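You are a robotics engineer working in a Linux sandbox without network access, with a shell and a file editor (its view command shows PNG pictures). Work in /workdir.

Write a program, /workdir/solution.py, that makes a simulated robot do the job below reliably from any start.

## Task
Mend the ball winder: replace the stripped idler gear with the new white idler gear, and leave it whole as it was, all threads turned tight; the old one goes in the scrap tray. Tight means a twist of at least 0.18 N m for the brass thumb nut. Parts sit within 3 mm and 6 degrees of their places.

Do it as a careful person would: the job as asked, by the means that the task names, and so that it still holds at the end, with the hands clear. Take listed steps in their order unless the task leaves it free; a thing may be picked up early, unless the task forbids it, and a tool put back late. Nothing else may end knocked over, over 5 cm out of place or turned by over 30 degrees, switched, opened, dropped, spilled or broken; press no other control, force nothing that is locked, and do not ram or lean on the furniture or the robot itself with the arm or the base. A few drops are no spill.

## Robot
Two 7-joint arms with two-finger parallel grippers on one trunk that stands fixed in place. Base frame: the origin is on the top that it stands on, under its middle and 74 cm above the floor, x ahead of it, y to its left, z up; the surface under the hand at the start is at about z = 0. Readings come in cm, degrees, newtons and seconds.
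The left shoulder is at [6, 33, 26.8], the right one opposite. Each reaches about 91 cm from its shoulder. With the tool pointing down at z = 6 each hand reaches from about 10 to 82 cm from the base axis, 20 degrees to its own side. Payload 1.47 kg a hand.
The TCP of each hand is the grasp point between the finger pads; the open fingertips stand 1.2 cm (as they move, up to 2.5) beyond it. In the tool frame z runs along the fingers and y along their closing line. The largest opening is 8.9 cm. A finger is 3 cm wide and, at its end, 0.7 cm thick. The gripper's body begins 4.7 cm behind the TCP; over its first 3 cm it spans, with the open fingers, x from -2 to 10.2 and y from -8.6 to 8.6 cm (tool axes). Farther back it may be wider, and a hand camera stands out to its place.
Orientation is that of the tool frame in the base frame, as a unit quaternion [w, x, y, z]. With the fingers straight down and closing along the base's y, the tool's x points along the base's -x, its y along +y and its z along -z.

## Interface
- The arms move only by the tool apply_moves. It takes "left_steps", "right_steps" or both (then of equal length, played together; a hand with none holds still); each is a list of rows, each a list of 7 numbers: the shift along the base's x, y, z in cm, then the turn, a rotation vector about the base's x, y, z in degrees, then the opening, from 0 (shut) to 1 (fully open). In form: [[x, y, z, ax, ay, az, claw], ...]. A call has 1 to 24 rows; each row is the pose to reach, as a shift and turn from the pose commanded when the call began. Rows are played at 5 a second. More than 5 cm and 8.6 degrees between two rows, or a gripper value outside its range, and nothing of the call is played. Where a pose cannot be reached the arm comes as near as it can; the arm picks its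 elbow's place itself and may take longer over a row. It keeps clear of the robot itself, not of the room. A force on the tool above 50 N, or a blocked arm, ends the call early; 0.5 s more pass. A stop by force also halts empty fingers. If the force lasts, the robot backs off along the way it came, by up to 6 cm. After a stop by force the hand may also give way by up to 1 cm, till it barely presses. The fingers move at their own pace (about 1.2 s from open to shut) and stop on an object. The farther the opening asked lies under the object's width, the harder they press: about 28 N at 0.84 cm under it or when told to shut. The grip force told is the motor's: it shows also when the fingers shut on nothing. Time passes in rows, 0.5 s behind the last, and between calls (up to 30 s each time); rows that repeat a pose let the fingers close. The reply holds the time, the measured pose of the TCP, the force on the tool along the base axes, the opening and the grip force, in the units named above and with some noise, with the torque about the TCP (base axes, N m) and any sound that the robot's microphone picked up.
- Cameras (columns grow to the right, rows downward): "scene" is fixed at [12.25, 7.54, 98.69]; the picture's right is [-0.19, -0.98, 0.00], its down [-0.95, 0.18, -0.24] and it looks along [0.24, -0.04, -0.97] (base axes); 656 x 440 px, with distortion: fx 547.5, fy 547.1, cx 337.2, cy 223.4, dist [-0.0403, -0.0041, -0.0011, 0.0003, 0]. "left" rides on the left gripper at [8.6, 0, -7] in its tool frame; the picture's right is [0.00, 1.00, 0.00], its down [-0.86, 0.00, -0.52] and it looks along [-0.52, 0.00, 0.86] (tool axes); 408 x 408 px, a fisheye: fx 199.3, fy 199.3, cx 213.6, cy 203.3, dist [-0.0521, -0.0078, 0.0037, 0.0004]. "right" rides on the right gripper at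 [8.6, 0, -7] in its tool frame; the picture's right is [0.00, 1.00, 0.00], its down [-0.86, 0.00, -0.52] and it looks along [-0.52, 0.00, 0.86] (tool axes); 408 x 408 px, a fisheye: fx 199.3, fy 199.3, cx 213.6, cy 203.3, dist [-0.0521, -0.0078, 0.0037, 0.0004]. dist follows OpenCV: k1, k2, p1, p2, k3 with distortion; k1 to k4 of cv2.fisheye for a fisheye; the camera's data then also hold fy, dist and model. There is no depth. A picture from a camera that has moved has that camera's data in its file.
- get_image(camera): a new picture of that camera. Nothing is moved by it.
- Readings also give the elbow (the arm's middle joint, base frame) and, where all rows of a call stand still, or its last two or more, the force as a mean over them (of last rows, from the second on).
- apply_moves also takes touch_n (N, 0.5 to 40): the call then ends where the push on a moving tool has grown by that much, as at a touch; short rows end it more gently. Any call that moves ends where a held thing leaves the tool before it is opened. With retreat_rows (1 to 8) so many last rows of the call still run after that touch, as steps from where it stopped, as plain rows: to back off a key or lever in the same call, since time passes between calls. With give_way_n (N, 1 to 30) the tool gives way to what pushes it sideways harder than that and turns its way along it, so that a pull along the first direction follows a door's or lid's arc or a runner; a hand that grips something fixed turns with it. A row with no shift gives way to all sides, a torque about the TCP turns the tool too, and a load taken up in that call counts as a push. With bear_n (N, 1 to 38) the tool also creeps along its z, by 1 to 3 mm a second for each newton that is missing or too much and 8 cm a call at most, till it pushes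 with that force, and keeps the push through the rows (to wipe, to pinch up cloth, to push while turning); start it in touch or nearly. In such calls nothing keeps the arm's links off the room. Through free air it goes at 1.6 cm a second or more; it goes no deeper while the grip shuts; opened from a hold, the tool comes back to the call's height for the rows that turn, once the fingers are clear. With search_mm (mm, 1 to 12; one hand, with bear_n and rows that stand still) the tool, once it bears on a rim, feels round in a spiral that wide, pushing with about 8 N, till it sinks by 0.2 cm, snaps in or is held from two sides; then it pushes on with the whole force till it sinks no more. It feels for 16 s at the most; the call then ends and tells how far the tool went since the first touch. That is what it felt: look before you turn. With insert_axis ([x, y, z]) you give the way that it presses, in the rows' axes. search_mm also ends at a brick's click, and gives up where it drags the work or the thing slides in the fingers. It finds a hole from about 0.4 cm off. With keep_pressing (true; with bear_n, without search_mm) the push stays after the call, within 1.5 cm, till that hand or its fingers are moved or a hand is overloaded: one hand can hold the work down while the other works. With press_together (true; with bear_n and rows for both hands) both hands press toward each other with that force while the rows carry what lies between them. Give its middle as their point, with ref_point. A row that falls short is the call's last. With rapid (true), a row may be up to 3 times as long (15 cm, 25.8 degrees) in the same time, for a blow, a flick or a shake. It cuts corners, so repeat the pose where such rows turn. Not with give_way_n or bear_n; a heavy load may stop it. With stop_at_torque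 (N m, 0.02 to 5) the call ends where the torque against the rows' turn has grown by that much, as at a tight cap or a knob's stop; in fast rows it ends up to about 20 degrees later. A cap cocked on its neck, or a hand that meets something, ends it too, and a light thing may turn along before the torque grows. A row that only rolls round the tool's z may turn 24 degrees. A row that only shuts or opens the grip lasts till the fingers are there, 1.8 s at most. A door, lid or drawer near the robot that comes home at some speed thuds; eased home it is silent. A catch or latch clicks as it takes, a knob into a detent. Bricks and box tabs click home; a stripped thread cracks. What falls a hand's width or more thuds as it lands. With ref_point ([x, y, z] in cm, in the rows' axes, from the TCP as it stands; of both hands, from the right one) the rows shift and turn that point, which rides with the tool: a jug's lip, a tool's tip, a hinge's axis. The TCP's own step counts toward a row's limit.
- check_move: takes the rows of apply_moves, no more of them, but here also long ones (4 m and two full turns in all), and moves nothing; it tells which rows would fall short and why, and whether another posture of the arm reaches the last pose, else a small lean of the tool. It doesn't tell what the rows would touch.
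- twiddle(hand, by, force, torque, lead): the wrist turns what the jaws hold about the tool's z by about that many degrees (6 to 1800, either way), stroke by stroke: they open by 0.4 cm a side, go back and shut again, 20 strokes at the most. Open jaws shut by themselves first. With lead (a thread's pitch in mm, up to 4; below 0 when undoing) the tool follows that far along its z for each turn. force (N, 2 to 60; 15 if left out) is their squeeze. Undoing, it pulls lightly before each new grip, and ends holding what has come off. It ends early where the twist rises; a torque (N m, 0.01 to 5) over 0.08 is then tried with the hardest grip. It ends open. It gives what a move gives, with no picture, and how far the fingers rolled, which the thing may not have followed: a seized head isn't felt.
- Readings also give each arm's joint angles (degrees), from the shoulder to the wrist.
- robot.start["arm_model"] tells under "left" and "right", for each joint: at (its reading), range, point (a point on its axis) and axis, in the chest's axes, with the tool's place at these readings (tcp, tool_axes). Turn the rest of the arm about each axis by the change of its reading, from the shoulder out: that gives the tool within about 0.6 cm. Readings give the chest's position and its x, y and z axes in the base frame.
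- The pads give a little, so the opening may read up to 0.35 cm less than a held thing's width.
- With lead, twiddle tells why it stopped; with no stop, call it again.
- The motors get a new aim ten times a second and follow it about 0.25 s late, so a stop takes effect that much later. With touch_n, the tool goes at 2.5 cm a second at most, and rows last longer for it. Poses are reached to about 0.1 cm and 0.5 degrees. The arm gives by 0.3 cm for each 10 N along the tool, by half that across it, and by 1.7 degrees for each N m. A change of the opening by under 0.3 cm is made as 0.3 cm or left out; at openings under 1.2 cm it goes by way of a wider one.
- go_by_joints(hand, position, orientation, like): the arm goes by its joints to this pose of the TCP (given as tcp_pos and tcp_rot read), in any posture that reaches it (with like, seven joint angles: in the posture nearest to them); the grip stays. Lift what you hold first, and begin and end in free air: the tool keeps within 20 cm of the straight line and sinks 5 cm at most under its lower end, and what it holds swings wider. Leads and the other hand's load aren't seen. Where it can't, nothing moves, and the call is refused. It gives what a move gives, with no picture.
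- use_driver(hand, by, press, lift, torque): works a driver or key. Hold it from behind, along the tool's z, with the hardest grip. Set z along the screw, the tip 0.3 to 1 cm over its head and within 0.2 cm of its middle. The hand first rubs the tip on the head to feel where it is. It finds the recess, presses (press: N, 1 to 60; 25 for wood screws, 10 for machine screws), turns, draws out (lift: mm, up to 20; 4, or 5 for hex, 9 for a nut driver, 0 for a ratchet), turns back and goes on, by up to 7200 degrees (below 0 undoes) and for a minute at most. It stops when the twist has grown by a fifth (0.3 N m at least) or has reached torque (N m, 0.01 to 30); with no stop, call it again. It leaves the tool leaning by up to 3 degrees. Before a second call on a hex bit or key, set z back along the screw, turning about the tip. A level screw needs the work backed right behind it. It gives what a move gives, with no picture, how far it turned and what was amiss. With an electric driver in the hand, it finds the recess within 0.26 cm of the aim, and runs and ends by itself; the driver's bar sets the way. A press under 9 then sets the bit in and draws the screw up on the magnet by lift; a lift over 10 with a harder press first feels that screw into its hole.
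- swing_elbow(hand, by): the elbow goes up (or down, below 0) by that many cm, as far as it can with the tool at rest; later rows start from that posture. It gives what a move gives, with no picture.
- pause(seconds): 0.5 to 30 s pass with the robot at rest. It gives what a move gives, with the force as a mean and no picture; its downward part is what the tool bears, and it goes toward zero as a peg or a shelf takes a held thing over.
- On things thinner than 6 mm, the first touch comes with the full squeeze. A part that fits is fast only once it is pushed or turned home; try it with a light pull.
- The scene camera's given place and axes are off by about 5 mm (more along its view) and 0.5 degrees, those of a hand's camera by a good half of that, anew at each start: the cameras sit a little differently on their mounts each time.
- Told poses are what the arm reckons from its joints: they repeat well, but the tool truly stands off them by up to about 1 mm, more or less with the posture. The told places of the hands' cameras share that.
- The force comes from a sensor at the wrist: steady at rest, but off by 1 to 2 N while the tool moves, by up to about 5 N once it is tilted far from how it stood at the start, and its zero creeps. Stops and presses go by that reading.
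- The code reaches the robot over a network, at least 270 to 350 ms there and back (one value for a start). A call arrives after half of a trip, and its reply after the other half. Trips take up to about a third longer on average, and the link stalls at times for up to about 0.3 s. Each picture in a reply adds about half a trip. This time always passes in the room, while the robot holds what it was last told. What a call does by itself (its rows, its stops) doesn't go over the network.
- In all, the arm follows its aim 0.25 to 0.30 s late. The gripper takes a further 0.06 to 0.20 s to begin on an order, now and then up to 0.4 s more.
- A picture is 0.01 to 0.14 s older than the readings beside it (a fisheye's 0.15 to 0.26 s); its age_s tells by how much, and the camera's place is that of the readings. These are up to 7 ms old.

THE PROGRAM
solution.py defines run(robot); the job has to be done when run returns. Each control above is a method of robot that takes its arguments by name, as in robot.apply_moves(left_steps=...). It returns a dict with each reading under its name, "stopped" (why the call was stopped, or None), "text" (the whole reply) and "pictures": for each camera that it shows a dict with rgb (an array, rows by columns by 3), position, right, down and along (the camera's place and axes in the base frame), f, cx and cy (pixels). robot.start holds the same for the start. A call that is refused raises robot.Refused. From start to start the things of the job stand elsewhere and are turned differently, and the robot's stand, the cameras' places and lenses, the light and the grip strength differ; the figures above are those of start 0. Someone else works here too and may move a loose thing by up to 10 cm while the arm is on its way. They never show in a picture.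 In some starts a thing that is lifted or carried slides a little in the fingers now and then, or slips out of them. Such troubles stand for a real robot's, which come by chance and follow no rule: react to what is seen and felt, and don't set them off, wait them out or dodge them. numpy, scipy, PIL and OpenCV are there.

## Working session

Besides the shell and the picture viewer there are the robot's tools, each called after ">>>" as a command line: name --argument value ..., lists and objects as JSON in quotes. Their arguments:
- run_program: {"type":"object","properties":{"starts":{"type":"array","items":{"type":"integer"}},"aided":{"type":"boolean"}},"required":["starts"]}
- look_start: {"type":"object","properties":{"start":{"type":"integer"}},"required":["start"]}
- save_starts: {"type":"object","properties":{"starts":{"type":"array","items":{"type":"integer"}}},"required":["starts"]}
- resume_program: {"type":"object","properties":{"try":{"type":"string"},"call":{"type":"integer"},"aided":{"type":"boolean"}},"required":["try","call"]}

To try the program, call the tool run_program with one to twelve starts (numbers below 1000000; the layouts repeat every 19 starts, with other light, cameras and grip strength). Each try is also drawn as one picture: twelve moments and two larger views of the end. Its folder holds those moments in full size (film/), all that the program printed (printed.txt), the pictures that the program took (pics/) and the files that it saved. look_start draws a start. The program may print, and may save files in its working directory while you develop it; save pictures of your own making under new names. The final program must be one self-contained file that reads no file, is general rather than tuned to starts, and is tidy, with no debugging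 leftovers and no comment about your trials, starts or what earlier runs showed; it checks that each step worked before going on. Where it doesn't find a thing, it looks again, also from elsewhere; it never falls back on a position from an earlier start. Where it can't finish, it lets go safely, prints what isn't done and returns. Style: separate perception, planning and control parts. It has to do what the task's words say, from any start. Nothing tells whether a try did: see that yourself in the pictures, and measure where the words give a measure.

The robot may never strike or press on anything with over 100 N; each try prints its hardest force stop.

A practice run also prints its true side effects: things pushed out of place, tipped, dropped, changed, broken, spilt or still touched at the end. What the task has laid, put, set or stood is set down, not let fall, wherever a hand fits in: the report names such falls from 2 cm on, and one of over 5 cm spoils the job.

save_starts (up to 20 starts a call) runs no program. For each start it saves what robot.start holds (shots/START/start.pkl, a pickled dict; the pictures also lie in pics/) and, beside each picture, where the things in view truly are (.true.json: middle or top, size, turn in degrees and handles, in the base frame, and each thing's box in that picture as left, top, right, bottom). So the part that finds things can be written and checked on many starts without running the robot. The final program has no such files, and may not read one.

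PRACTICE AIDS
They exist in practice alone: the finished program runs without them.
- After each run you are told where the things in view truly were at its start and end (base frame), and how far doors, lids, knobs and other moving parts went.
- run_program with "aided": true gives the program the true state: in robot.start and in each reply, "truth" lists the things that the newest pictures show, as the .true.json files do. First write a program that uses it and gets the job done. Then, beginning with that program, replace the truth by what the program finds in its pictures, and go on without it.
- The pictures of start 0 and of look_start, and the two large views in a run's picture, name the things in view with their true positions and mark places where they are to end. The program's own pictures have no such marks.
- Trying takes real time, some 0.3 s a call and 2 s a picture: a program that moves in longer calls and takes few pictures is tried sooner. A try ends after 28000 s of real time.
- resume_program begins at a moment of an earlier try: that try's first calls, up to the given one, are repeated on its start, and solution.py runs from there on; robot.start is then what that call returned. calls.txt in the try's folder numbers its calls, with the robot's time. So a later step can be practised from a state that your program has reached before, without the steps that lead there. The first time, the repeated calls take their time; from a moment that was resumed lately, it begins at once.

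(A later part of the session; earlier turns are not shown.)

```bash
cd /workdir && ls && wc -l src/*.py && cat src/00_head.py src/10_shapes.py src/15_parts.py
```

```text
__pycache__
dev
pics
runs
shots
solution.py
src
start0
tmp
  109 src/00_head.py
  122 src/10_shapes.py
   76 src/15_parts.py
  110 src/20_view.py
  116 src/25_fit.py
   76 src/30_find.py
  161 src/35_scene.py
  150 src/50_plan.py
   93 src/60_arm.py
  410 src/70_job.py
 1423 total
"""Mend the ball winder: strip it, swap the idler gear, and build it up again.

Lengths are in cm, angles in degrees, forces in N; places are in the base frame.
"""
import functools
import itertools
import math
from dataclasses import dataclass

import cv2
import numpy as np
from scipy.ndimage import map_coordinates
from scipy.optimize import least_squares
from scipy.spatial.transform import Rotation


# ----------------------------------------------------------------------------
# Geometry
# ----------------------------------------------------------------------------

UP = np.array([0.0, 0.0, 1.0])


def rotation(vector):
    return Rotation.from_rotvec(np.asarray(vector, float), degrees=True).as_matrix()


def rotation_vector(matrix):
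    return Rotation.from_matrix(matrix).as_rotvec(degrees=True)


def about_z(angle):
    return rotation([0, 0, angle])


def wrap(angle, period=360.0):
    return (angle + period / 2) % period - period / 2


def heading(vector):
    return math.degrees(math.atan2(vector[1], vector[0]))


def norm(vector):
    return float(np.linalg.norm(vector))


def unit(vectors):
    return vectors / np.maximum(np.linalg.norm(vectors, axis=-1, keepdims=True), 1e-9)


def at_height(point, z):
    return np.array([point[0], point[1], z], float)


def shortest_turn(a, b):
    """The smallest rotation that takes the direction a to the direction b."""
    axis = np.cross(a, b)
    angle = math.degrees(math.atan2(norm(axis), float(np.dot(a, b))))
    return rotation(unit(axis) * angle)


def downward(facing):
    """The tool pointing down, its camera side towards the given heading."""
    return about_z(facing) @ np.diag([1.0, -1.0, -1.0])


class Pose:
    """A rigid placement: position p and rotation matrix R."""

    def __init__(self, p=(0, 0, 0), R=None):
        self.p = np.array(p, float)
        self.R = np.eye(3) if R is None else np.array(R, float)

    def __matmul__(self, other):
        return Pose(self.p + self.R @ other.p, self.R @ other.R)

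    def __call__(self, points):
        return np.asarray(points, float) @ self.R.T + self.p

    def inverse(self):
        return Pose(-self.R.T @ self.p, self.R.T)

    def shifted(self, shift):
        return Pose(self.p + shift, self.R)

    def raised(self, height):
        return self.shifted(height * UP)

    def level_with(self, z):
        return Pose(at_height(self.p, z), self.R)

    def nudged(self, step):
        """Shifted by step[:3] and turned about its own origin by step[3:]."""
        return Pose(self.p + step[:3], rotation(step[3:]) @ self.R)

    def upright(self, turn=0.0):
        """Stood level at the same place, and turned about the vertical."""
        return Pose(self.p, about_z(turn) @ shortest_turn(self.R[:, 2], UP) @ self.R)

    @property
    def yaw(self):
        return heading(self.R[:, 0])

    @property
    def tilt(self):
        return math.degrees(math.acos(np.clip(self.R[2, 2], -1, 1)))


# ----------------------------------------------------------------------------
# Shapes of the parts
# ----------------------------------------------------------------------------

@dataclass(frozen=True)
class Round:
    """An upright cylinder or cone stump; rims names the ends (0 and 1) that show an edge."""
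    z0: float
    z1: float
    r0: float
    r1: float = 0.0
    x: float = 0.0
    y: float = 0.0
    bore: float = 0.0
    rims: tuple = (0, 1)
    colour: str = ""
    opaque: bool = True

    def radius(self, z):
        return self.r0 + ((self.r1 or self.r0) - self.r0) * (z - self.z0) / (self.z1 - self.z0)

    def holds(self, points, margin):
        z = points[..., 2]
        off = np.hypot(points[..., 0] - self.x, points[..., 1] - self.y)
        return (z > self.z0 - margin) & (z < self.z1 + margin) & (off < self.radius(z) + margin)

    def box(self):
        r = max(self.r0, self.r1)
        return np.array([[self.x - r, self.y - r, self.z0], [self.x + r, self.y + r, self.z1]])

    def edges(self, eye, spacing):
        """Points and tangents of the rims and of the outline seen from eye."""
        ends = [(self.z0, self.z1)[end] for end in self.rims]
        parts = [circle(self.x, self.y, z, self.radius(z), spacing) for z in ends]
        if self.bore:
            end = self.z1 if eye[2] > self.z0 else self.z0
            parts.append(circle(self.x, self.y, end, self.bore, spacing / 2))
        offset = eye[:2] - (self.x, self.y)
        reach = self.radius(eye[2]) / max(norm(offset), 1e-6)
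        if abs(reach) < 1:
            for side in (-1, 1):
                angle = math.atan2(offset[1], offset[0]) + side * math.acos(reach)
                ends = [(self.x + self.radius(z) * math.cos(angle),
                         self.y + self.radius(z) * math.sin(angle), z) for z in (self.z0, self.z1)]
                parts.append(line(*ends, spacing))
        return parts


@dataclass(frozen=True)
class Block:
    """A box along its own axes; holes are (x, y, radius) through it."""
    x0: float
    x1: float
    y0: float
    y1: float
    z0: float
    z1: float
    holes: tuple = ()
    colour: str = ""
    opaque: bool = True

    def holds(self, points, margin):
        low, high = self.box()
        return np.all((points > low - margin) & (points < high + margin), axis=-1)

    def box(self):
        return np.array([[self.x0, self.y0, self.z0], [self.x1, self.y1, self.z1]])

    def edges(self, eye, spacing):
        corners = [(self.x0, self.y0), (self.x1, self.y0), (self.x1, self.y1), (self.x0, self.y1)]
        parts = []
        for a, b in zip(corners, corners[1:] + corners[:1]):
            parts += [line((*a, z), (*b, z), 2 * spacing) for z in (self.z0, self.z1)]
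        top = self.z1 if eye[2] > self.z0 else self.z0
        return parts + [circle(x, y, top, r, spacing / 2) for x, y, r in self.holes]


def circle(x, y, z, radius, spacing):
    count = max(10, round(2 * math.pi * radius / spacing))
    angles = np.arange(count) * 2 * math.pi / count
    cos, sin, zero = np.cos(angles), np.sin(angles), np.zeros(count)
    return np.c_[x + radius * cos, y + radius * sin, z + zero], np.c_[-sin, cos, zero]


def line(a, b, spacing):
    a, b = np.array(a, float), np.array(b, float)
    count = max(1, round(norm(b - a) / spacing))
    along = (np.arange(count)[:, None] + 0.5) / count
    return a + along * (b - a), np.tile(unit(b - a), (count, 1))


@functools.lru_cache(maxsize=256)
def fill(solid, spacing):
    """Points all through a solid."""
    axes = [np.linspace(low, high, 2 + int((high - low) / spacing)) for low, high in solid.box().T]
    points = np.stack(np.meshgrid(*axes), axis=-1).reshape(-1, 3)
    return points[solid.holds(points, 0.12)]


@dataclass(frozen=True, eq=False)
class Body:
    """Solids at a pose."""
    solids: tuple
    pose: Pose

    def holds(self, points, margin):
        local = self.pose.inverse()(points)
        return np.any([solid.holds(local, margin) for solid in self.solids], axis=0)

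    def edges(self, eye, spacing):
        local = self.pose.inverse()(eye)
        parts = [part for solid in self.solids for part in solid.edges(local, spacing)]
        points, tangents = (np.concatenate(column) for column in zip(*parts))
        return self.pose(points), tangents @ self.pose.R.T

    def cloud(self, spacing=0.4):
        return self.pose(np.concatenate([fill(solid, spacing) for solid in self.solids]))

    def at(self, pose):
        return Body(self.solids, pose)


BOARD_TOP = 0.9
FULL_OPENING = 8.87

# Each shape has its origin in the middle of its foot. The base's x runs towards the crank.
STUD_X, SPINDLE_X, PIN_X = 10.2, 4.2, -1.0
BASE = (
    Block(-11.9, 11.9, -4.73, 4.73, 0.35, 1.58, colour="blue"),
    Round(1.74, 2.63, 3.44, x=SPINDLE_X), Round(1.74, 2.63, 1.47, x=-SPINDLE_X),
    Round(1.58, 3.64, 0.26, x=PIN_X),
    *(solid for side in (-1, 1) for solid in (
        Round(1.58, 3.92, 1.0, x=side * STUD_X, colour="blue"), Round(3.92, 5.72, 0.23, x=side * STUD_X),
        Round(2.63, 4.72, 0.89, x=side * SPINDLE_X), Round(4.72, 6.04, 0.35, x=side * SPINDLE_X))),
)
BOARD = (Block(-45, 45, -18, 18, -0.2, 0, opaque=False),)
TRAY = (Block(-6, 6, -4.5, 4.5, 1.8, 1.97, colour="grey", opaque=False),)
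NUT = (Round(0, 0.47, 0.78), Round(0.47, 1.55, 1.27, bore=0.35, colour="brass"))
COVER = (Block(-11.8, 11.8, -2.7, 2.7, 1.0, 1.55, colour="glass", opaque=False,
               holes=((-STUD_X, 0, 0.37), (-SPINDLE_X, 0, 1.0), (SPINDLE_X, 0, 1.0), (STUD_X, 0, 0.37))),)
CRANK = (Round(0, 2.32, 1.58, colour="red"), Block(-4.37, -1.4, -0.7, 0.7, 1.82, 2.32, colour="red"),
         Round(2.32, 3.8, 0.45, 0.85, x=-3.68, rims=(0,)), Round(3.8, 4.85, 0.85, 0.5, x=-3.68, rims=(1,)))
CONE = (Round(0, 1.85, 1.04), Round(1.85, 2.0, 2.92, colour="cream"),
        Round(2.0, 8.4, 1.88, 1.57, rims=(0,), colour="cream"), Round(8.4, 8.7, 1.57, 1.31, rims=(1,)))


def gear_solids(colour):
    return Round(0, 0.95, 1.8, colour=colour), Round(0.95, 2.05, 0.89, bore=0.39, colour=colour)


def fingertip(opening):
    """How far the fingertips stand beyond the TCP."""
    return float(np.interp(opening, [2.6, 3.5, 4.5, 5.5, 7.0, FULL_OPENING], [2.5, 2.45, 2.38, 2.2, 1.87, 1.2]))


def hand_solids(opening):
    """The fingers and the palm in the tool frame."""
    tip, inner = fingertip(opening), opening / 2
    solids = [Block(-2.3, 2.3, -6, 6, -12, -4.7)]
    for thickness, z0, z1 in ((0.8, -1.8, 0), (1.6, -3.6, -1.5), (3.0, -6, -3.4), (5.0, -8, -5.6)):
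        for side in (-1, 1):
            y0, y1 = sorted((side * inner, side * (inner + thickness)))
            solids.append(Block(-1.5, 1.5, y0, y1, tip + z0, tip + z1))
    return tuple(solids)


@dataclass(eq=False)
class Thing:
    """Something on the board. It looks the same after a turn by period, which is 0 if it is round."""
    name: str
    solids: tuple
    period: float
    pose: Pose = None

    @property
    def body(self):
        return Body(self.solids, self.pose)

    @property
    def yaw_spread(self):
        return 30 / np.abs(Body(self.solids, Pose()).cloud()[:, 0]).max() if self.period else 0.0


@dataclass(eq=False)
class Part(Thing):
    """A part of the winder that the hand moves."""
    seat: Pose = None     # its place in the frame of the base
    hold: float = 0.0     # height of the TCP over its foot when it is gripped
    width: float = 0.0    # what the jaws close on
    perch: float = 0.0    # how far over its seat it rests before it is pushed or turned home
    seated: bool = True

    @property
    def gap(self):
        """The opening with which the fingers come and go."""
        return self.width + 1.6
```

```bash
cd /workdir && cat src/20_view.py src/25_fit.py src/30_find.py src/35_scene.py
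```

```text
# ----------------------------------------------------------------------------
# Perception: pictures and edge fitting
# ----------------------------------------------------------------------------

EDGE_STRENGTH = 10.0
MOUNT_SPREAD = np.array([0.3, 0.3, 0.4, 0.4, 0.4, 0.4])


class View:
    """One picture of a hand camera, with the hand that hides part of it."""

    def __init__(self, picture, hand, mount):
        self.told = Pose(picture["position"], np.c_[picture["right"], picture["down"], picture["along"]])
        self.mount = mount
        self.hand = hand
        self.focal = np.array([picture["f"], picture["fy"]])
        self.centre = np.array([picture["cx"], picture["cy"]])
        self.distortion = np.array(picture["dist"], float)
        self.image = cv2.GaussianBlur(picture["rgb"].astype(np.float32), (0, 0), 0.7)
        self.board_colour = np.array([105.0, 85.0, 60.0])
        light = cv2.GaussianBlur(self.image.mean(axis=2), (0, 0), 8)
        self.relief = self.image * (130 / (30 + light))[..., None]
        down, across = np.gradient(self.relief, axis=(0, 1))
        self.structure = np.stack([across * across, 2 * across * down, down * down], axis=-1).sum(axis=2)

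    @property
    def camera(self):
        return self.told @ self.mount

    def project(self, points, camera=None):
        local = (camera or self.camera).inverse()(points)
        off = np.maximum(np.hypot(local[..., 0], local[..., 1]), 1e-9)
        angle = np.arctan2(off, local[..., 2])
        bent = angle * (1 + sum(k * angle ** (2 * i + 2) for i, k in enumerate(self.distortion)))
        bent = np.where(angle < 1.3, bent, angle)
        return self.centre + self.focal * local[..., :2] * (bent / off)[..., None]

    def frames(self, pixels):
        """Which pixels lie well inside the round picture."""
        size = np.array(self.image.shape[1::-1])
        return ((np.linalg.norm(pixels - self.centre, axis=-1) < 0.475 * size[0])
                & np.all((pixels > 5) & (pixels < size - 6), axis=-1))

    def sees(self, points, bodies):
        """Which points lie in the picture with none of the bodies, nor the hand, in front."""
        seen = self.frames(self.project(points))
        eye = self.camera.p
        for body in [*bodies, self.hand]:
            local, local_eye = body.pose.inverse()(points), body.pose.inverse()(eye)
            margin = 0.08 if body is self.hand else -0.02
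            for solid in body.solids:
                if solid.opaque:
                    seen[seen] = ~hides(solid, local[seen], local_eye, margin)
        return seen

    def outline(self, bodies, others, spacing=0.25):
        """The edge points of the bodies that are in sight, and their tangents."""
        parts = [body.edges(self.camera.p, spacing) for body in bodies]
        points, tangents = (np.concatenate(column) for column in zip(*parts))
        seen = self.sees(points, [*bodies, *others])
        return points[seen], tangents[seen]

    def normals(self, points, tangents):
        along = unit(self.project(points + 0.02 * tangents) - self.project(points))
        return np.stack([-along[..., 1], along[..., 0]], axis=-1)

    def edge_response(self, pixels, normals):
        """From 0 to 1: how clearly the picture changes across each normal."""
        x, y = normals.T
        energy = np.sum(sample(self.structure, pixels) * np.c_[x * x, x * y, y * y], axis=-1)
        strength = np.sqrt(np.maximum(energy, 0))
        return strength / (strength + EDGE_STRENGTH)

    def find_edges(self, pixels, normals, reach):
        """The offset and the strength of the likeliest edge along each normal."""
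        offsets = np.arange(-reach - 1, reach + 1.01, 0.5)
        along = normals[:, None, ::-1] * (1, -1)
        spots = pixels[:, None] + offsets[:, None] * normals[:, None]
        profile = sum(sample(self.relief, spots + k * along) for k in (-1, 0, 1)) / 3
        slope = np.linalg.norm(profile[:, 2:] - profile[:, :-2], axis=-1)
        offsets = offsets[1:-1]
        left, middle, right = slope[:, :-2], slope[:, 1:-1], slope[:, 2:]
        peaks = middle * (middle >= left) * (middle > right)
        best = np.argmax(peaks * np.exp(-(offsets[1:-1] / reach) ** 2), axis=1)
        left, middle, right, peak = (a[np.arange(len(best)), best] for a in (left, middle, right, peaks))
        fine = 0.25 * (left - right) / np.minimum(left - 2 * middle + right, -1e-6)
        return offsets[1:-1][best] + np.clip(fine, -0.25, 0.25), peak


def sample(image, pixels):
    flat = pixels.reshape(-1, 2)
    planes = image.reshape(*image.shape[:2], -1)
    values = [map_coordinates(planes[..., k], flat.T[::-1], order=1, mode="nearest") for k in range(planes.shape[2])]
    return np.stack(values, axis=-1).reshape(pixels.shape[:-1] + image.shape[2:])


def hides(solid, points, eye, margin):
    """Whether the solid stands between each point and the eye."""
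    low, high = solid.box()
    ray = eye - points
    ray = np.where(np.abs(ray) < 1e-9, 1e-9, ray)
    a, b = (low - margin - points) / ray, (high + margin - points) / ray
    enter = np.maximum(np.minimum(a, b).max(axis=1), 0.004)
    leave = np.minimum(np.maximum(a, b).min(axis=1), 1)
    hidden = enter < leave
    steps = enter[hidden, None] + (leave - enter)[hidden, None] * np.linspace(0.02, 0.98, 16)
    hidden[hidden] = solid.holds(points[hidden, None] + steps[..., None] * ray[hidden, None], margin).any(axis=1)
    return hidden


def fit_edges(bodies, views, others, spread, axes=None, mount_spread=None, reaches=(3, 2, 1.5, 1.5)):
    """Moves the bodies as one so that their edges fall on those of the pictures.

    spread tells how far the first body may be off: three shifts and three turns, in the
    given axes. With mount_spread the place of the camera on its mount is fitted too.
    Returns the pose of the first body.
    """
    axes = np.eye(3) if axes is None else axes
    start, first_mount = bodies[0].pose, views[0].mount
    spread = np.r_[spread, np.zeros(6) if mount_spread is None else mount_spread]
    free = np.flatnonzero(spread)

    def unpack(state):
        step = np.r_[axes @ state[:3], axes @ state[3:6]]
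        return start.nudged(step) @ start.inverse(), first_mount @ Pose().nudged(state[6:])

    state = np.zeros(12)
    for reach in reaches:
        motion, mount = unpack(state)
        moved = [body.at(motion @ body.pose) for body in bodies]
        rows, misses, weights = [], [], []
        for view in views:
            points, tangents = view.outline(moved, others)
            pixels, normals = view.project(points), view.normals(points, tangents)
            offsets, strengths = view.find_edges(pixels, normals, reach)
            columns = []
            for index in free:
                varied, varied_mount = unpack(state + 1e-3 * np.eye(12)[index])
                shifted = view.project((varied @ motion.inverse())(points), view.told @ varied_mount)
                columns.append(np.sum((shifted - pixels) * normals, axis=1) / 1e-3)
            rows.append(np.stack(columns, axis=1))
            misses.append(offsets)
            weights.append(strengths ** 2 / (strengths ** 2 + EDGE_STRENGTH ** 2))
        state[free] += robust_step(np.concatenate(rows), np.concatenate(misses), np.concatenate(weights),
                                   state[free], spread[free], reach / 3)
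        for view in views:
            view.mount = unpack(state)[1]
    return unpack(state)[0] @ start


def robust_step(rows, misses, weights, state, spread, scale):
    """A least-squares step that plays down stray edges and keeps near the prior."""
    step = np.zeros(len(state))
    for width in scale * np.array([4, 2, 1, 1, 1]):
        trust = weights / (1 + ((misses - rows @ step) / width) ** 2) ** 2
        step = np.linalg.solve((rows.T * trust) @ rows + np.diag(spread ** -2.0),
                               rows.T @ (trust * misses) - state / spread ** 2)
    return step


def align(bodies, views, others, steps, axes=None, doubt=0.001):
    """Tries the steps (shifts and turns in the given axes) and returns the pose whose edges suit best.

    doubt is the share of its score that a pose loses for each cm, or each 10 degrees, of its step.
    """
    axes = np.eye(3) if axes is None else axes
    start = bodies[0].pose
    steps = np.array(list(itertools.product(*steps)), float)
    shifts = steps[:, :3] @ axes.T
    turns = rotation(steps[:, 3:] @ axes.T)
    score = np.zeros(len(steps))
    for view in views:
        points, tangents = view.outline(bodies, others)
        every = 1 + len(points) // 250
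        points, tangents = points[::every], tangents[::every]
        moved = start.p + shifts[:, None] + (points - start.p) @ turns.transpose(0, 2, 1)
        score += view.edge_response(view.project(moved), view.normals(points, tangents)).sum(axis=1)
    best = np.argmax(score * (1 - doubt * np.linalg.norm(steps * (1, 1, 1, 0.1, 0.1, 0.1), axis=1)))
    return Pose(start.p + shifts[best], turns[best] @ start.R)


def span(limit, step):
    count = round(limit / step)
    return np.arange(-count, count + 1) * step


def moved_together(bodies, pose):
    motion = pose @ bodies[0].pose.inverse()
    return [body.at(motion @ body.pose) for body in bodies]


def edge_match(bodies, views, others):
    """The share of the edges in sight that the pictures show, and how many are in sight."""
    hits = []
    for view in views:
        points, tangents = view.outline(bodies, others)
        offsets, strengths = view.find_edges(view.project(points), view.normals(points, tangents), 2.5)
        hits.extend(ramp(np.abs(offsets), 1.5, 0.8) * ramp(strengths, 3, 7))
    return (float(np.mean(hits)) if hits else 0.0), len(hits)


def calibrate(bodies, views):
    """Finds the camera's true place on its mount and the pose of the bodies from several sides."""
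    points = bodies[0].pose.inverse()(np.concatenate([body.cloud()[::40] for body in bodies]))
    seen = []
    for view in views:
        pose = align(bodies, [view], [], [span(1.4, 0.2), span(1.4, 0.2), [0], [0], [0], span(4, 2)])
        pose = align(moved_together(bodies, pose), [view], [],
                     [span(0.3, 0.1), span(0.3, 0.1), span(0.9, 0.3), [0], [0], span(1, 0.5)])
        pose = fit_edges(moved_together(bodies, pose), [view], [], [0.5, 0.5, 0.5, 0.7, 0.7, 1])
        seen.append(view.project(pose(points)))

    def unpack(state):
        return pose.nudged(np.r_[state[:2], BOARD_TOP - pose.p[2], 0, 0, 0]).upright(state[2]), Pose().nudged(state[3:])

    def misses(state):
        placed, mount = unpack(state)
        return np.concatenate([(view.project(placed(points), view.told @ mount) - pixels).ravel()
                               for view, pixels in zip(views, seen)] + [state[3:] / MOUNT_SPREAD])

    placed, mount = unpack(least_squares(misses, np.zeros(9)).x)
    for view in views:
        view.mount = mount
    return fit_edges(moved_together(bodies, placed), views, [], [0.3, 0.3, 0, 0, 0, 1], mount_spread=MOUNT_SPREAD)


# ----------------------------------------------------------------------------
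# Perception: finding things by their colour
# ----------------------------------------------------------------------------

def ramp(value, zero, one):
    return np.clip((value - zero) / (one - zero), 0, 1)


def likeness(view, points, colour):
    """From 0 to 1: how well the points show the colour, judged against the brown board."""
    ratio = np.log(sample(view.image, view.project(points)) + 8) - np.log(view.board_colour + 8)
    red, yellow, light = ratio[:, 0] - ratio[:, 1], ratio[:, 1] - ratio[:, 2], ratio.mean(axis=1)
    if colour == "blue":
        return ramp(red, -0.18, -0.3) * ramp(yellow, -0.15, -0.3)
    if colour == "red":
        return ramp(red, 0.2, 0.4) * ramp(yellow, 0.6, 0.35)
    if colour == "brass":
        return ramp(yellow + 0.6 * light, 0.2, 0.45) * ramp(yellow, 0.15, 0.35) * ramp(red, 0.4, 0.25)
    return ramp(red, -0.03, -0.09) * ramp(red, -0.4, -0.28)


def coloured(body, colour):
    return Body(tuple(solid for solid in body.solids if solid.colour == colour), body.pose)


def colour_match(bodies, views, others):
    """How well the coloured solids of the bodies show in their colours."""
    shares = []
    for body in bodies:
        hiding = [*others, *(other for other in bodies if other is not body)]
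        for colour in sorted({solid.colour for solid in body.solids} - {""}):
            points = coloured(body, colour).cloud()
            points = points[::1 + len(points) // 200]
            values = np.concatenate([likeness(view, points[view.sees(points, hiding)], colour) for view in views])
            if len(values):
                shares.append(values.mean())
    return float(np.mean(shares)) if shares else 0.0


def proposals(body, yaws, views, others, radius, allowed=None, cell=1 / 3, count=5):
    """Poses near the body's where a patch of its colour and outline stands out."""
    colour = next(solid.colour for solid in body.solids if solid.colour)
    cloud = coloured(body, colour).cloud() - body.pose.p
    half = round((np.hypot(*cloud[:, :2].T).max() + 1.5) / cell)
    ticks = span(round(radius / cell) + half, 1) * cell
    x, y = np.meshgrid(ticks, ticks, indexing="ij")
    level = np.percentile(cloud[:, 2], 25 if np.ptp(cloud[:, 2]) > 6 else 60)
    points = body.pose.p + np.c_[x.ravel(), y.ravel(), np.full(x.size, level)]
    total, weight = np.full(x.size, 0.0015), np.full(x.size, 0.01)
    for view in views:
        seen = view.sees(points, others)
        total[seen] += likeness(view, points[seen], colour)
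        weight += seen
    top_view = (total / weight).reshape(x.shape).astype(np.float32)
    responses = np.stack([cv2.filter2D(top_view, -1, footprint(cloud @ about_z(yaw).T, half, cell)) for yaw in yaws])
    responses[:, np.hypot(x, y) > radius] = -1
    if allowed:
        responses[:, ~allowed(points).reshape(x.shape)] = -1
    found = []
    while len(found) < count and responses.max() > 0.12:
        turn, i, j = np.unravel_index(np.argmax(responses), responses.shape)
        found.append(Pose(body.pose.p + (ticks[i], ticks[j], 0), about_z(yaws[turn]) @ body.pose.R))
        alike = np.abs(wrap(np.array(yaws) - yaws[turn])) < 50
        responses[alike[:, None, None] & (np.hypot(x - ticks[i], y - ticks[j]) < 0.5 * half * cell)] = -1
    return found


def footprint(cloud, half, cell):
    """A filter that weighs the inside of an outline against a band round it."""
    inside = np.zeros((2 * half + 1, 2 * half + 1), np.uint8)
    inside[tuple(np.round(cloud[:, :2] / cell).astype(int).T + half)] = 1
    inside = cv2.morphologyEx(inside, cv2.MORPH_CLOSE, np.ones((3, 3), np.uint8))
    band = cv2.dilate(inside, np.ones((3, 3), np.uint8), iterations=3) - inside
    return (inside / inside.sum() - 0.7 * band / band.sum()).astype(np.float32)


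# ----------------------------------------------------------------------------
# Perception: what stands where
# ----------------------------------------------------------------------------

GOOD_EDGES = 0.5
GOOD_COLOUR = 0.35


class Scene:
    """The things of the job and where the pictures put them."""

    def __init__(self):
        self.mount = Pose()
        self.board = Thing("board", BOARD, 180)
        self.base = Thing("winder", BASE, 360)
        self.tray = Thing("scrap tray", TRAY, 180)
        self.cone = Part("cone", CONE, 0, seat=Pose([-SPINDLE_X, 0, 4.8]), hold=7.3, width=3.45, perch=0.12)
        self.crank = Part("crank", CRANK, 360, seat=Pose([SPINDLE_X, 0, 4.8]), hold=2.9, width=3.2, perch=0.12)
        self.nuts = [Part(f"nut at the {end}", NUT, 0, seat=Pose([x, 0, 4.5]), hold=2.75, width=2.5, perch=0.54)
                     for end, x in (("crank", STUD_X), ("cone", -STUD_X))]
        self.cover = Part("cover", COVER, 180, seat=Pose([0, 0, 2.9]), hold=2.45, width=5.4)
        self.old_gear, self.new_gear = (
            Part(name, gear_solids(colour), 0, seat=Pose([PIN_X, 0, 1.7]), hold=2.65, width=3.45, seated=seated)
            for name, colour, seated in (("stripped gear", "brass", True), ("white gear", "white", False)))
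        self.parts = [self.cone, self.crank, *self.nuts, self.cover, self.old_gear, self.new_gear]

    def things(self, *without):
        return [thing for thing in (self.base, self.tray, *self.parts)
                if thing.pose is not None and thing not in without]

    def bodies(self, *without):
        return [thing.body for thing in self.things(*without)]

    def winder(self):
        return [self.base, *(part for part in self.parts if part.seated)]

    def seat_of(self, part):
        return self.base.pose @ part.seat

    def put_winder(self, pose):
        self.base.pose = pose
        for part in self.winder()[1:]:
            part.pose = self.seat_of(part)

    def on_board(self, points, margin=0.0):
        local = np.abs(self.board.pose.inverse()(points)[..., :2])
        return np.all(local < BOARD[0].box()[1, :2] - margin, axis=-1)

    def in_tray(self, part):
        return bool(np.all(np.abs(self.tray.pose.inverse()(part.pose.p)[:2]) < (4.2, 2.7)))

    def judge_light(self, view):
        """Takes the colour of the lit, bare board as the measure for all other colours."""
        x, y = np.meshgrid(span(42, 1.5), span(15, 1.5))
        points = self.board.pose(np.c_[x.ravel(), y.ravel(), np.zeros(x.size)])
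        colours = sample(view.image, view.project(points[view.sees(points, self.bodies())]))
        if len(colours) > 40:
            order = np.argsort(colours.sum(axis=1))
            view.board_colour = np.median(colours[order[len(order) * 4 // 10:len(order) * 8 // 10]], axis=0)

    # The winder and the board

    def rough_winder(self, pose):
        """The winder at a pose, without the crank's arm, which may point anywhere."""
        return [Body(BASE, pose), *(Body(part.solids[:1] if part is self.crank else part.solids, pose @ part.seat)
                                    for part in self.winder()[1:])]

    def find_winder(self, views):
        """Finds the whole winder roughly, anywhere in front of the robot."""
        best, best_score = None, 0.48
        for pose in proposals(Body(BASE, Pose([35, 0, BOARD_TOP])), range(0, 360, 6), views, [], 65, cell=0.6):
            bodies = [body for body in self.rough_winder(pose) if body.solids not in (COVER, self.old_gear.solids)]
            score = colour_match(bodies, views, [])
            if score > best_score:
                best, best_score = pose, score
        if best is not None:
            self.put_winder(best)
        return best is not None

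    def survey(self, views, wide_views):
        """From views round the winder: the camera's mount, the winder, the board and the crank's heading."""
        pose = calibrate(self.rough_winder(self.base.pose), views)
        if edge_match(self.rough_winder(pose), views, [])[0] < 0.6:
            return False
        self.mount = views[0].mount
        self.put_winder(pose)
        self.board.pose = align([Body(BOARD, pose)], wide_views, self.bodies(),
                                [span(12, 0.4), span(9, 0.3), [0], [0], [0], [0]])
        others = self.bodies(self.crank)
        turned = max((self.crank.pose.upright(turn) for turn in range(0, 360, 6)),
                     key=lambda crank: colour_match([Body(CRANK[1:2], crank)], views, others))
        turned = align([Body(CRANK, turned)], views, others, [[0]] * 5 + [span(12, 1.5)])
        turned = fit_edges([Body(CRANK, turned)], views, others, [0.05, 0.05, 0, 0, 0, 3])
        self.crank.seat = self.crank.seat.upright(turned.yaw - pose.yaw)
        self.put_winder(pose)
        return True

    def follow_winder(self, view):
        """Measures the winder anew, as it creeps a little under the work."""
        bodies, others = [thing.body for thing in self.winder()], self.bodies(*self.winder())
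        for limit in (0.3, 1.5):
            pose = align(bodies, [view], others, [span(limit, limit / 6)] * 2 + [[0]] * 3 + [span(4 * limit, limit)])
            pose = fit_edges(moved_together(bodies, pose), [view], others, [0.3, 0.3, 0, 0, 0, 1])
            if edge_match(moved_together(bodies, pose), [view], others)[0] > 0.55:
                self.put_winder(pose)
                return True
        return False

    # Single things

    def in_sight(self, thing, view):
        """The share of the thing that the view shows."""
        return view.sees(thing.body.cloud(), self.bodies(thing)).mean()

    def settle(self, thing, pose, views, limit=0.8):
        """Fits the standing thing near a pose. Gives the pose and a score, which is 0 if it isn't there."""
        body, others, turn = Body(thing.solids, pose), self.bodies(thing), thing.yaw_spread
        pose = align([body], views, others,
                     [span(limit, 0.1)] * 2 + [[0]] * 3 + [span(turn * 1.5, turn / 4) if turn else [0]], doubt=0.03)
        body = body.at(fit_edges([body.at(pose)], views, others, [0.3, 0.3, 0, 0, 0, turn]))
        edges, count = edge_match([body], views, others)
        colour = colour_match([body], views, others)
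        good = count > 15 and edges > GOOD_EDGES and colour > GOOD_COLOUR
        return body.pose, edges * min(1.0, 0.5 + colour) if good else 0.0

    def confirm(self, thing, view):
        pose, score = self.settle(thing, thing.pose, [view])
        if score:
            thing.pose = pose
        return bool(score)

    def search(self, thing, views, centre, radius):
        """Looks for the thing standing on the board within a radius."""
        others = self.bodies(thing)
        body = Body(thing.solids, Pose(at_height(centre, BOARD_TOP)))
        yaws = np.arange(0, thing.period, 1.5 * thing.yaw_spread) if thing.period else [0]
        found = [self.settle(thing, pose, views)
                 for pose in proposals(body, yaws, views, others, radius, self.on_board)]
        pose, score = max(found, key=lambda candidate: candidate[1], default=(None, 0))
        if score:
            thing.pose = pose
        return bool(score)

    def keep_track(self, view, held):
        """Follows the loose things in view, as someone may have moved one."""
        for thing in self.things(held, *self.winder()):
            if self.in_sight(thing, view) > 0.7 and norm(thing.pose.p - view.camera.p) < 30:
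                if not self.settle(thing, thing.pose, [view])[1]:
                    self.search(thing, [view], thing.pose.p, 12)

    def slide_in_hand(self, part, view):
        """The pose of a held part, which may have slid or turned between the fingers."""
        body, axes, turn = part.body, view.hand.pose.R, part.yaw_spread
        pose = align([body], [view], [], [[0], [0], span(1.2, 0.1), [0], span(6, 3),
                                          span(turn, turn / 4) if turn else [0]], axes, doubt=0.1)
        pose = fit_edges([body.at(pose)], [view], [], [0.04, 0.04, 0.4, 0, 2, turn], axes)
        if part is not self.cover and Pose(R=part.pose.R.T @ pose.R).tilt < 4:
            pose = fit_edges([body.at(Pose(pose.p, part.pose.R))], [view], [], [0.02, 0.02, 0.4, 0, 0, turn], axes)
        return pose
```

```bash
cd /workdir && cat src/50_plan.py src/60_arm.py
```

```text
# ----------------------------------------------------------------------------
# Planning
# ----------------------------------------------------------------------------

GRIPPER_BODY = Block(-2, 10.2, -8.6, 8.6, -9, -4.7)
REACH = (21.0, 66.0)
WRIST_ROOM = 155.0
BACKDROP_HEIGHT = 28.0


def hand_cloud(opening):
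    return Body((*hand_solids(round(opening, 1))[1:], GRIPPER_BODY), Pose()).cloud(0.9)


class Terrain:
    """The height of the given points over each spot of the table, widened by a margin."""
    CELL = 0.5
    CORNER = np.array([-20.0, -110.0])
    SHAPE = (240, 440)

    def __init__(self, clouds, margin):
        heights = np.full(self.SHAPE, -99.0, np.float32)
        for cloud in clouds:
            np.maximum.at(heights, self.cells(cloud), cloud[:, 2])
        size = 2 * round(margin / self.CELL) + 1
        self.heights = cv2.dilate(heights, cv2.getStructuringElement(cv2.MORPH_ELLIPSE, (size, size)))

    def cells(self, points):
        index = np.round((points[:, :2] - self.CORNER) / self.CELL).astype(int)
        return tuple(np.clip(index, 0, np.array(self.SHAPE) - 1).T)

    def clearance(self, points):
        """How far the points stay above it."""
        return float(np.min(points[:, 2] - self.heights[self.cells(points)]))


def between(start, end, turn, share):
    """A pose on the straight way from start to end, on which the tool turns so far about the vertical."""
    rest = rotation_vector(about_z(-turn) @ end.R @ start.R.T)
    return Pose(start.p + share * (end.p - start.p), about_z(share * turn) @ rotation(share * rest) @ start.R)


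class Planner:
    """Chooses grips, parking places and heights for the hand at one shoulder."""

    def __init__(self, scene, shoulder):
        self.scene = scene
        self.shoulder = shoulder

    def bearing(self, point):
        return heading(point - self.shoulder)

    def reaches(self, tool):
        return (REACH[0] < norm((tool.p - self.shoulder)[:2]) < REACH[1]
                and abs(wrap(tool.yaw - self.bearing(tool.p))) < WRIST_ROOM)

    def backdrop(self):
        """A wall for the leaflet and whatever else stands behind the board."""
        board = self.scene.board.pose
        if board is None:
            return np.zeros((0, 3))
        far = np.sign(board.R[:, 1] @ board.p)
        x, y = np.meshgrid(span(45, 0.4), far * (BOARD[0].y1 + np.arange(1, 15, 0.4)))
        return board(np.c_[x.ravel(), y.ravel(), np.full(x.size, BACKDROP_HEIGHT)])

    def terrain(self, margin, *without, extra=()):
        clouds = [body.cloud() for body in (*self.scene.bodies(*without), *extra)]
        return Terrain([*clouds, self.backdrop()], margin)

    def travel_height(self, start, end, turn, opening, held=None, grip=None):
        """The least height of the TCP at which hand and load pass over everything."""
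        cloud = hand_cloud(opening)
        if held:
            cloud = np.r_[cloud, Body(held.solids, grip).cloud(0.8)]
        terrain = self.terrain(1.0, held)
        count = 2 + int(norm(end.p - start.p) + abs(turn) / 5)
        clouds = [between(start, end, turn, share).level_with(0)(cloud) for share in np.linspace(0, 1, count)]
        return 1.0 + max(max(-terrain.clearance(points), BOARD_TOP + 0.5 - points[:, 2].min()) for points in clouds)

    def grasp(self, part, pose=None):
        """The tool's pose to take a standing part: as along the winder as there is room for."""
        pose = pose or part.pose
        if part.seated and pose is part.pose:
            return self.handy([Pose(pose.p + part.hold * UP, downward(pose.yaw + turn)) for turn in (0, 180)])
        first = pose.yaw if part.period else self.scene.base.pose.yaw
        turns = (0, 180) if part.period else sorted(range(-180, 180, 15), key=abs)
        tools = [Pose(pose.p + part.hold * UP, downward(first + turn)) for turn in turns]
        cloud = hand_cloud(part.gap)
        for margin in (1.0, 0.5, 0.0):
            terrain = self.terrain(margin, part)
            free = [tool for tool in tools if terrain.clearance(tool(cloud)) > 0.2]
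            if free:
                return self.handy(free)
        return self.handy(tools)

    def handy(self, tools):
        """The first of the poses that the wrist can take."""
        return next((tool for tool in tools if abs(wrap(tool.yaw - self.bearing(tool.p))) < WRIST_ROOM), tools[0])

    def seating(self, part, grip):
        """The tool's pose that brings the held part to its seat."""
        seat = self.scene.seat_of(part)
        tools = [seat.upright(turn) @ grip.inverse() for turn in ((0,) if part.period == 360 else (0, 180))]
        return self.handy(sorted(tools, key=lambda tool: abs(wrap(tool.yaw - seat.yaw))))

    def scrapping(self, part, grip):
        """The tool's pose that stands the held part on the floor of the tray."""
        floor = self.scene.tray.pose.raised(0.4)
        tools = [Pose(floor.p, self.scene.base.pose.R).upright(turn) @ grip.inverse()
                 for turn in sorted(range(-180, 180, 30), key=abs)]
        terrain, cloud = self.terrain(0.5, part), hand_cloud(part.gap)
        return self.handy([tool for tool in tools if terrain.clearance(tool(cloud)) > 0.2] or tools)

    def parking(self, part, grip, near):
        """The tool's pose that stands the held part on a free spot of the board."""
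        scene, kept = self.scene, []
        if scene.cover.seated:
            spot = self.free_spot(scene.cover, Pose([0, 0, scene.cover.hold], downward(0)),
                                  scene.base.pose.p, [], part)
            kept = [(scene.cover, spot)] if spot else []
        spot = self.free_spot(part, grip, near, kept) or self.free_spot(part, grip, near, [])
        return spot and spot @ grip.inverse()

    def free_spot(self, part, grip, near, kept, *ignored):
        """The nearest pose on the board that leaves room for the hand, here and at the other parts."""
        scene = self.scene
        waiting = [(other, other.pose) for other in scene.parts if other.pose is not None and not other.seated
                   and other is not part and other not in ignored]
        visits = [*waiting, *kept, (scene.new_gear, scene.seat_of(scene.new_gear)),
                  (scene.cover, scene.seat_of(scene.cover)), (scene.old_gear, scene.tray.pose)]
        hands = [Pose(pose.p + other.hold * UP, downward(pose.yaw if other.period else scene.base.pose.yaw))
                 (hand_cloud(other.gap)) * (1, 1, -1) for other, pose in visits]
        ceiling = Terrain(hands, 1.5)
        extra = [Body(other.solids, pose) for other, pose in kept]
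        near_things, round_things = (self.terrain(margin, part, *ignored, extra=extra) for margin in (1.0, 2.5))
        own, hand = Body(part.solids, Pose()).cloud(0.8), hand_cloud(part.gap)
        x, y = np.meshgrid(span(26, 1), span(19, 1))
        spots = scene.base.pose(np.c_[x.ravel(), y.ravel(), np.zeros(x.size)])
        spots = spots[np.argsort(np.linalg.norm((spots - near)[:, :2], axis=1))]
        for turn in (0, 90, -90, 180):
            for point in spots:
                pose = Pose(point, scene.seat_of(part).R).upright(turn)
                tool, cloud = pose @ grip.inverse(), pose(own)
                if (self.reaches(tool) and scene.on_board(cloud, 1.5).all()
                        and round_things.clearance(cloud) > 50 and near_things.clearance(tool(hand)) > 0.5
                        and ceiling.clearance(cloud * (1, 1, -1)) > 0.5):
                    return pose
        return None


# ----------------------------------------------------------------------------
# Control: one arm
# ----------------------------------------------------------------------------

ROWS_PER_CALL = 20
ROLL_PER_ROW = 23.9


class Setback(Exception):
    """A step did not work and may be tried again."""


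class Arm:
    """Moves of one arm, by poses in the base frame."""

    def __init__(self, robot, side):
        self.robot, self.side = robot, side
        self.reply = robot.start
        self.claw = min(1.0, self.opening / FULL_OPENING)
        model = robot.start["arm_model"][side]
        self.shoulder = np.array(model["point"][0], float) + robot.start["chest position"]
        self.wrist_sense = np.sign(np.dot(model["axis"][6], np.array(model["tool_axes"])[2])) * -1

    def reading(self, name):
        return np.array(self.reply[f"{self.side}_{name}"], float)

    @property
    def pose(self):
        return Pose(self.reading("tcp_pos"), Rotation.from_quat(np.roll(self.reading("tcp_rot"), -1)).as_matrix())

    @property
    def opening(self):
        return float(self.reading("opening"))

    @property
    def wrist(self):
        """The last joint's angle, counted as the tool turns about the vertical."""
        return self.wrist_sense * self.reading("joint angles")[6]

    def heard(self, sound):
        return any(line.startswith("heard") and sound in line for line in self.reply["text"].splitlines())

    def view(self, mount, picture=None):
        picture = picture or self.robot.get_image(camera=self.side)["pictures"][self.side]
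        return View(picture, Body(hand_solids(round(self.opening, 1)), self.pose), mount)

    def play(self, steps, **options):
        """Plays rows of a shift and a turn. Tells whether they ran to their end."""
        rows = [[*map(float, step), self.claw] for step in steps]
        self.reply = self.robot.apply_moves(**{f"{self.side}_steps": rows}, **options)
        if "out of reach" in self.reply["text"]:
            raise Setback("the hand cannot reach its aim")
        return not self.reply["stopped"]

    def turn_to(self, target):
        """The turn about the vertical that brings the tool to the target and keeps the wrist in range."""
        swing = wrap(heading(target.p - self.shoulder) - heading(self.pose.p - self.shoulder))
        turn = wrap(heading(target.R[:, 1]) - heading(self.pose.R[:, 1]))
        return min((turn - 360, turn, turn + 360), key=lambda way: abs(self.wrist + way - swing))

    def move(self, target, pace=4.0, turn=None, **options):
        """Goes straight to the target at pace cm a row. Tells whether it got there."""
        start = self.pose
        turn = wrap(heading(target.R[:, 1]) - heading(start.R[:, 1])) if turn is None else turn
        tilt = norm(rotation_vector(about_z(-turn) @ target.R @ start.R.T))
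        count = max(1, math.ceil(max(norm(target.p - start.p) / pace, math.hypot(turn, tilt) / 8)))
        poses = [between(start, target, turn, i / count) for i in range(count + 1)]
        for first in range(0, count, ROWS_PER_CALL):
            origin = poses[first]
            steps = [np.r_[pose.p - origin.p, rotation_vector(pose.R @ origin.R.T)]
                     for pose in poses[first + 1:first + 1 + ROWS_PER_CALL]]
            if not self.play(steps, **options):
                return False
        return True

    def screw(self, angle, rise=0.0, per_row=ROLL_PER_ROW, **options):
        """Turns the tool about its own axis, counter-clockwise from above, while it rises."""
        count = max(1, math.ceil(abs(angle) / per_row))
        axis = -self.pose.R[:, 2]
        return self.play([np.r_[axis * rise, axis * angle] * (i + 1) / count for i in range(count)], **options)

    def stay(self, rows, **options):
        return self.play([np.zeros(6)] * rows, **options)

    def set_opening(self, opening):
        self.claw = min(1.0, opening / FULL_OPENING)
        self.stay(2)

    def twiddle(self, **options):
        self.reply = self.robot.twiddle(hand=self.side, **options)
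        self.claw = min(1.0, self.opening / FULL_OPENING)
```

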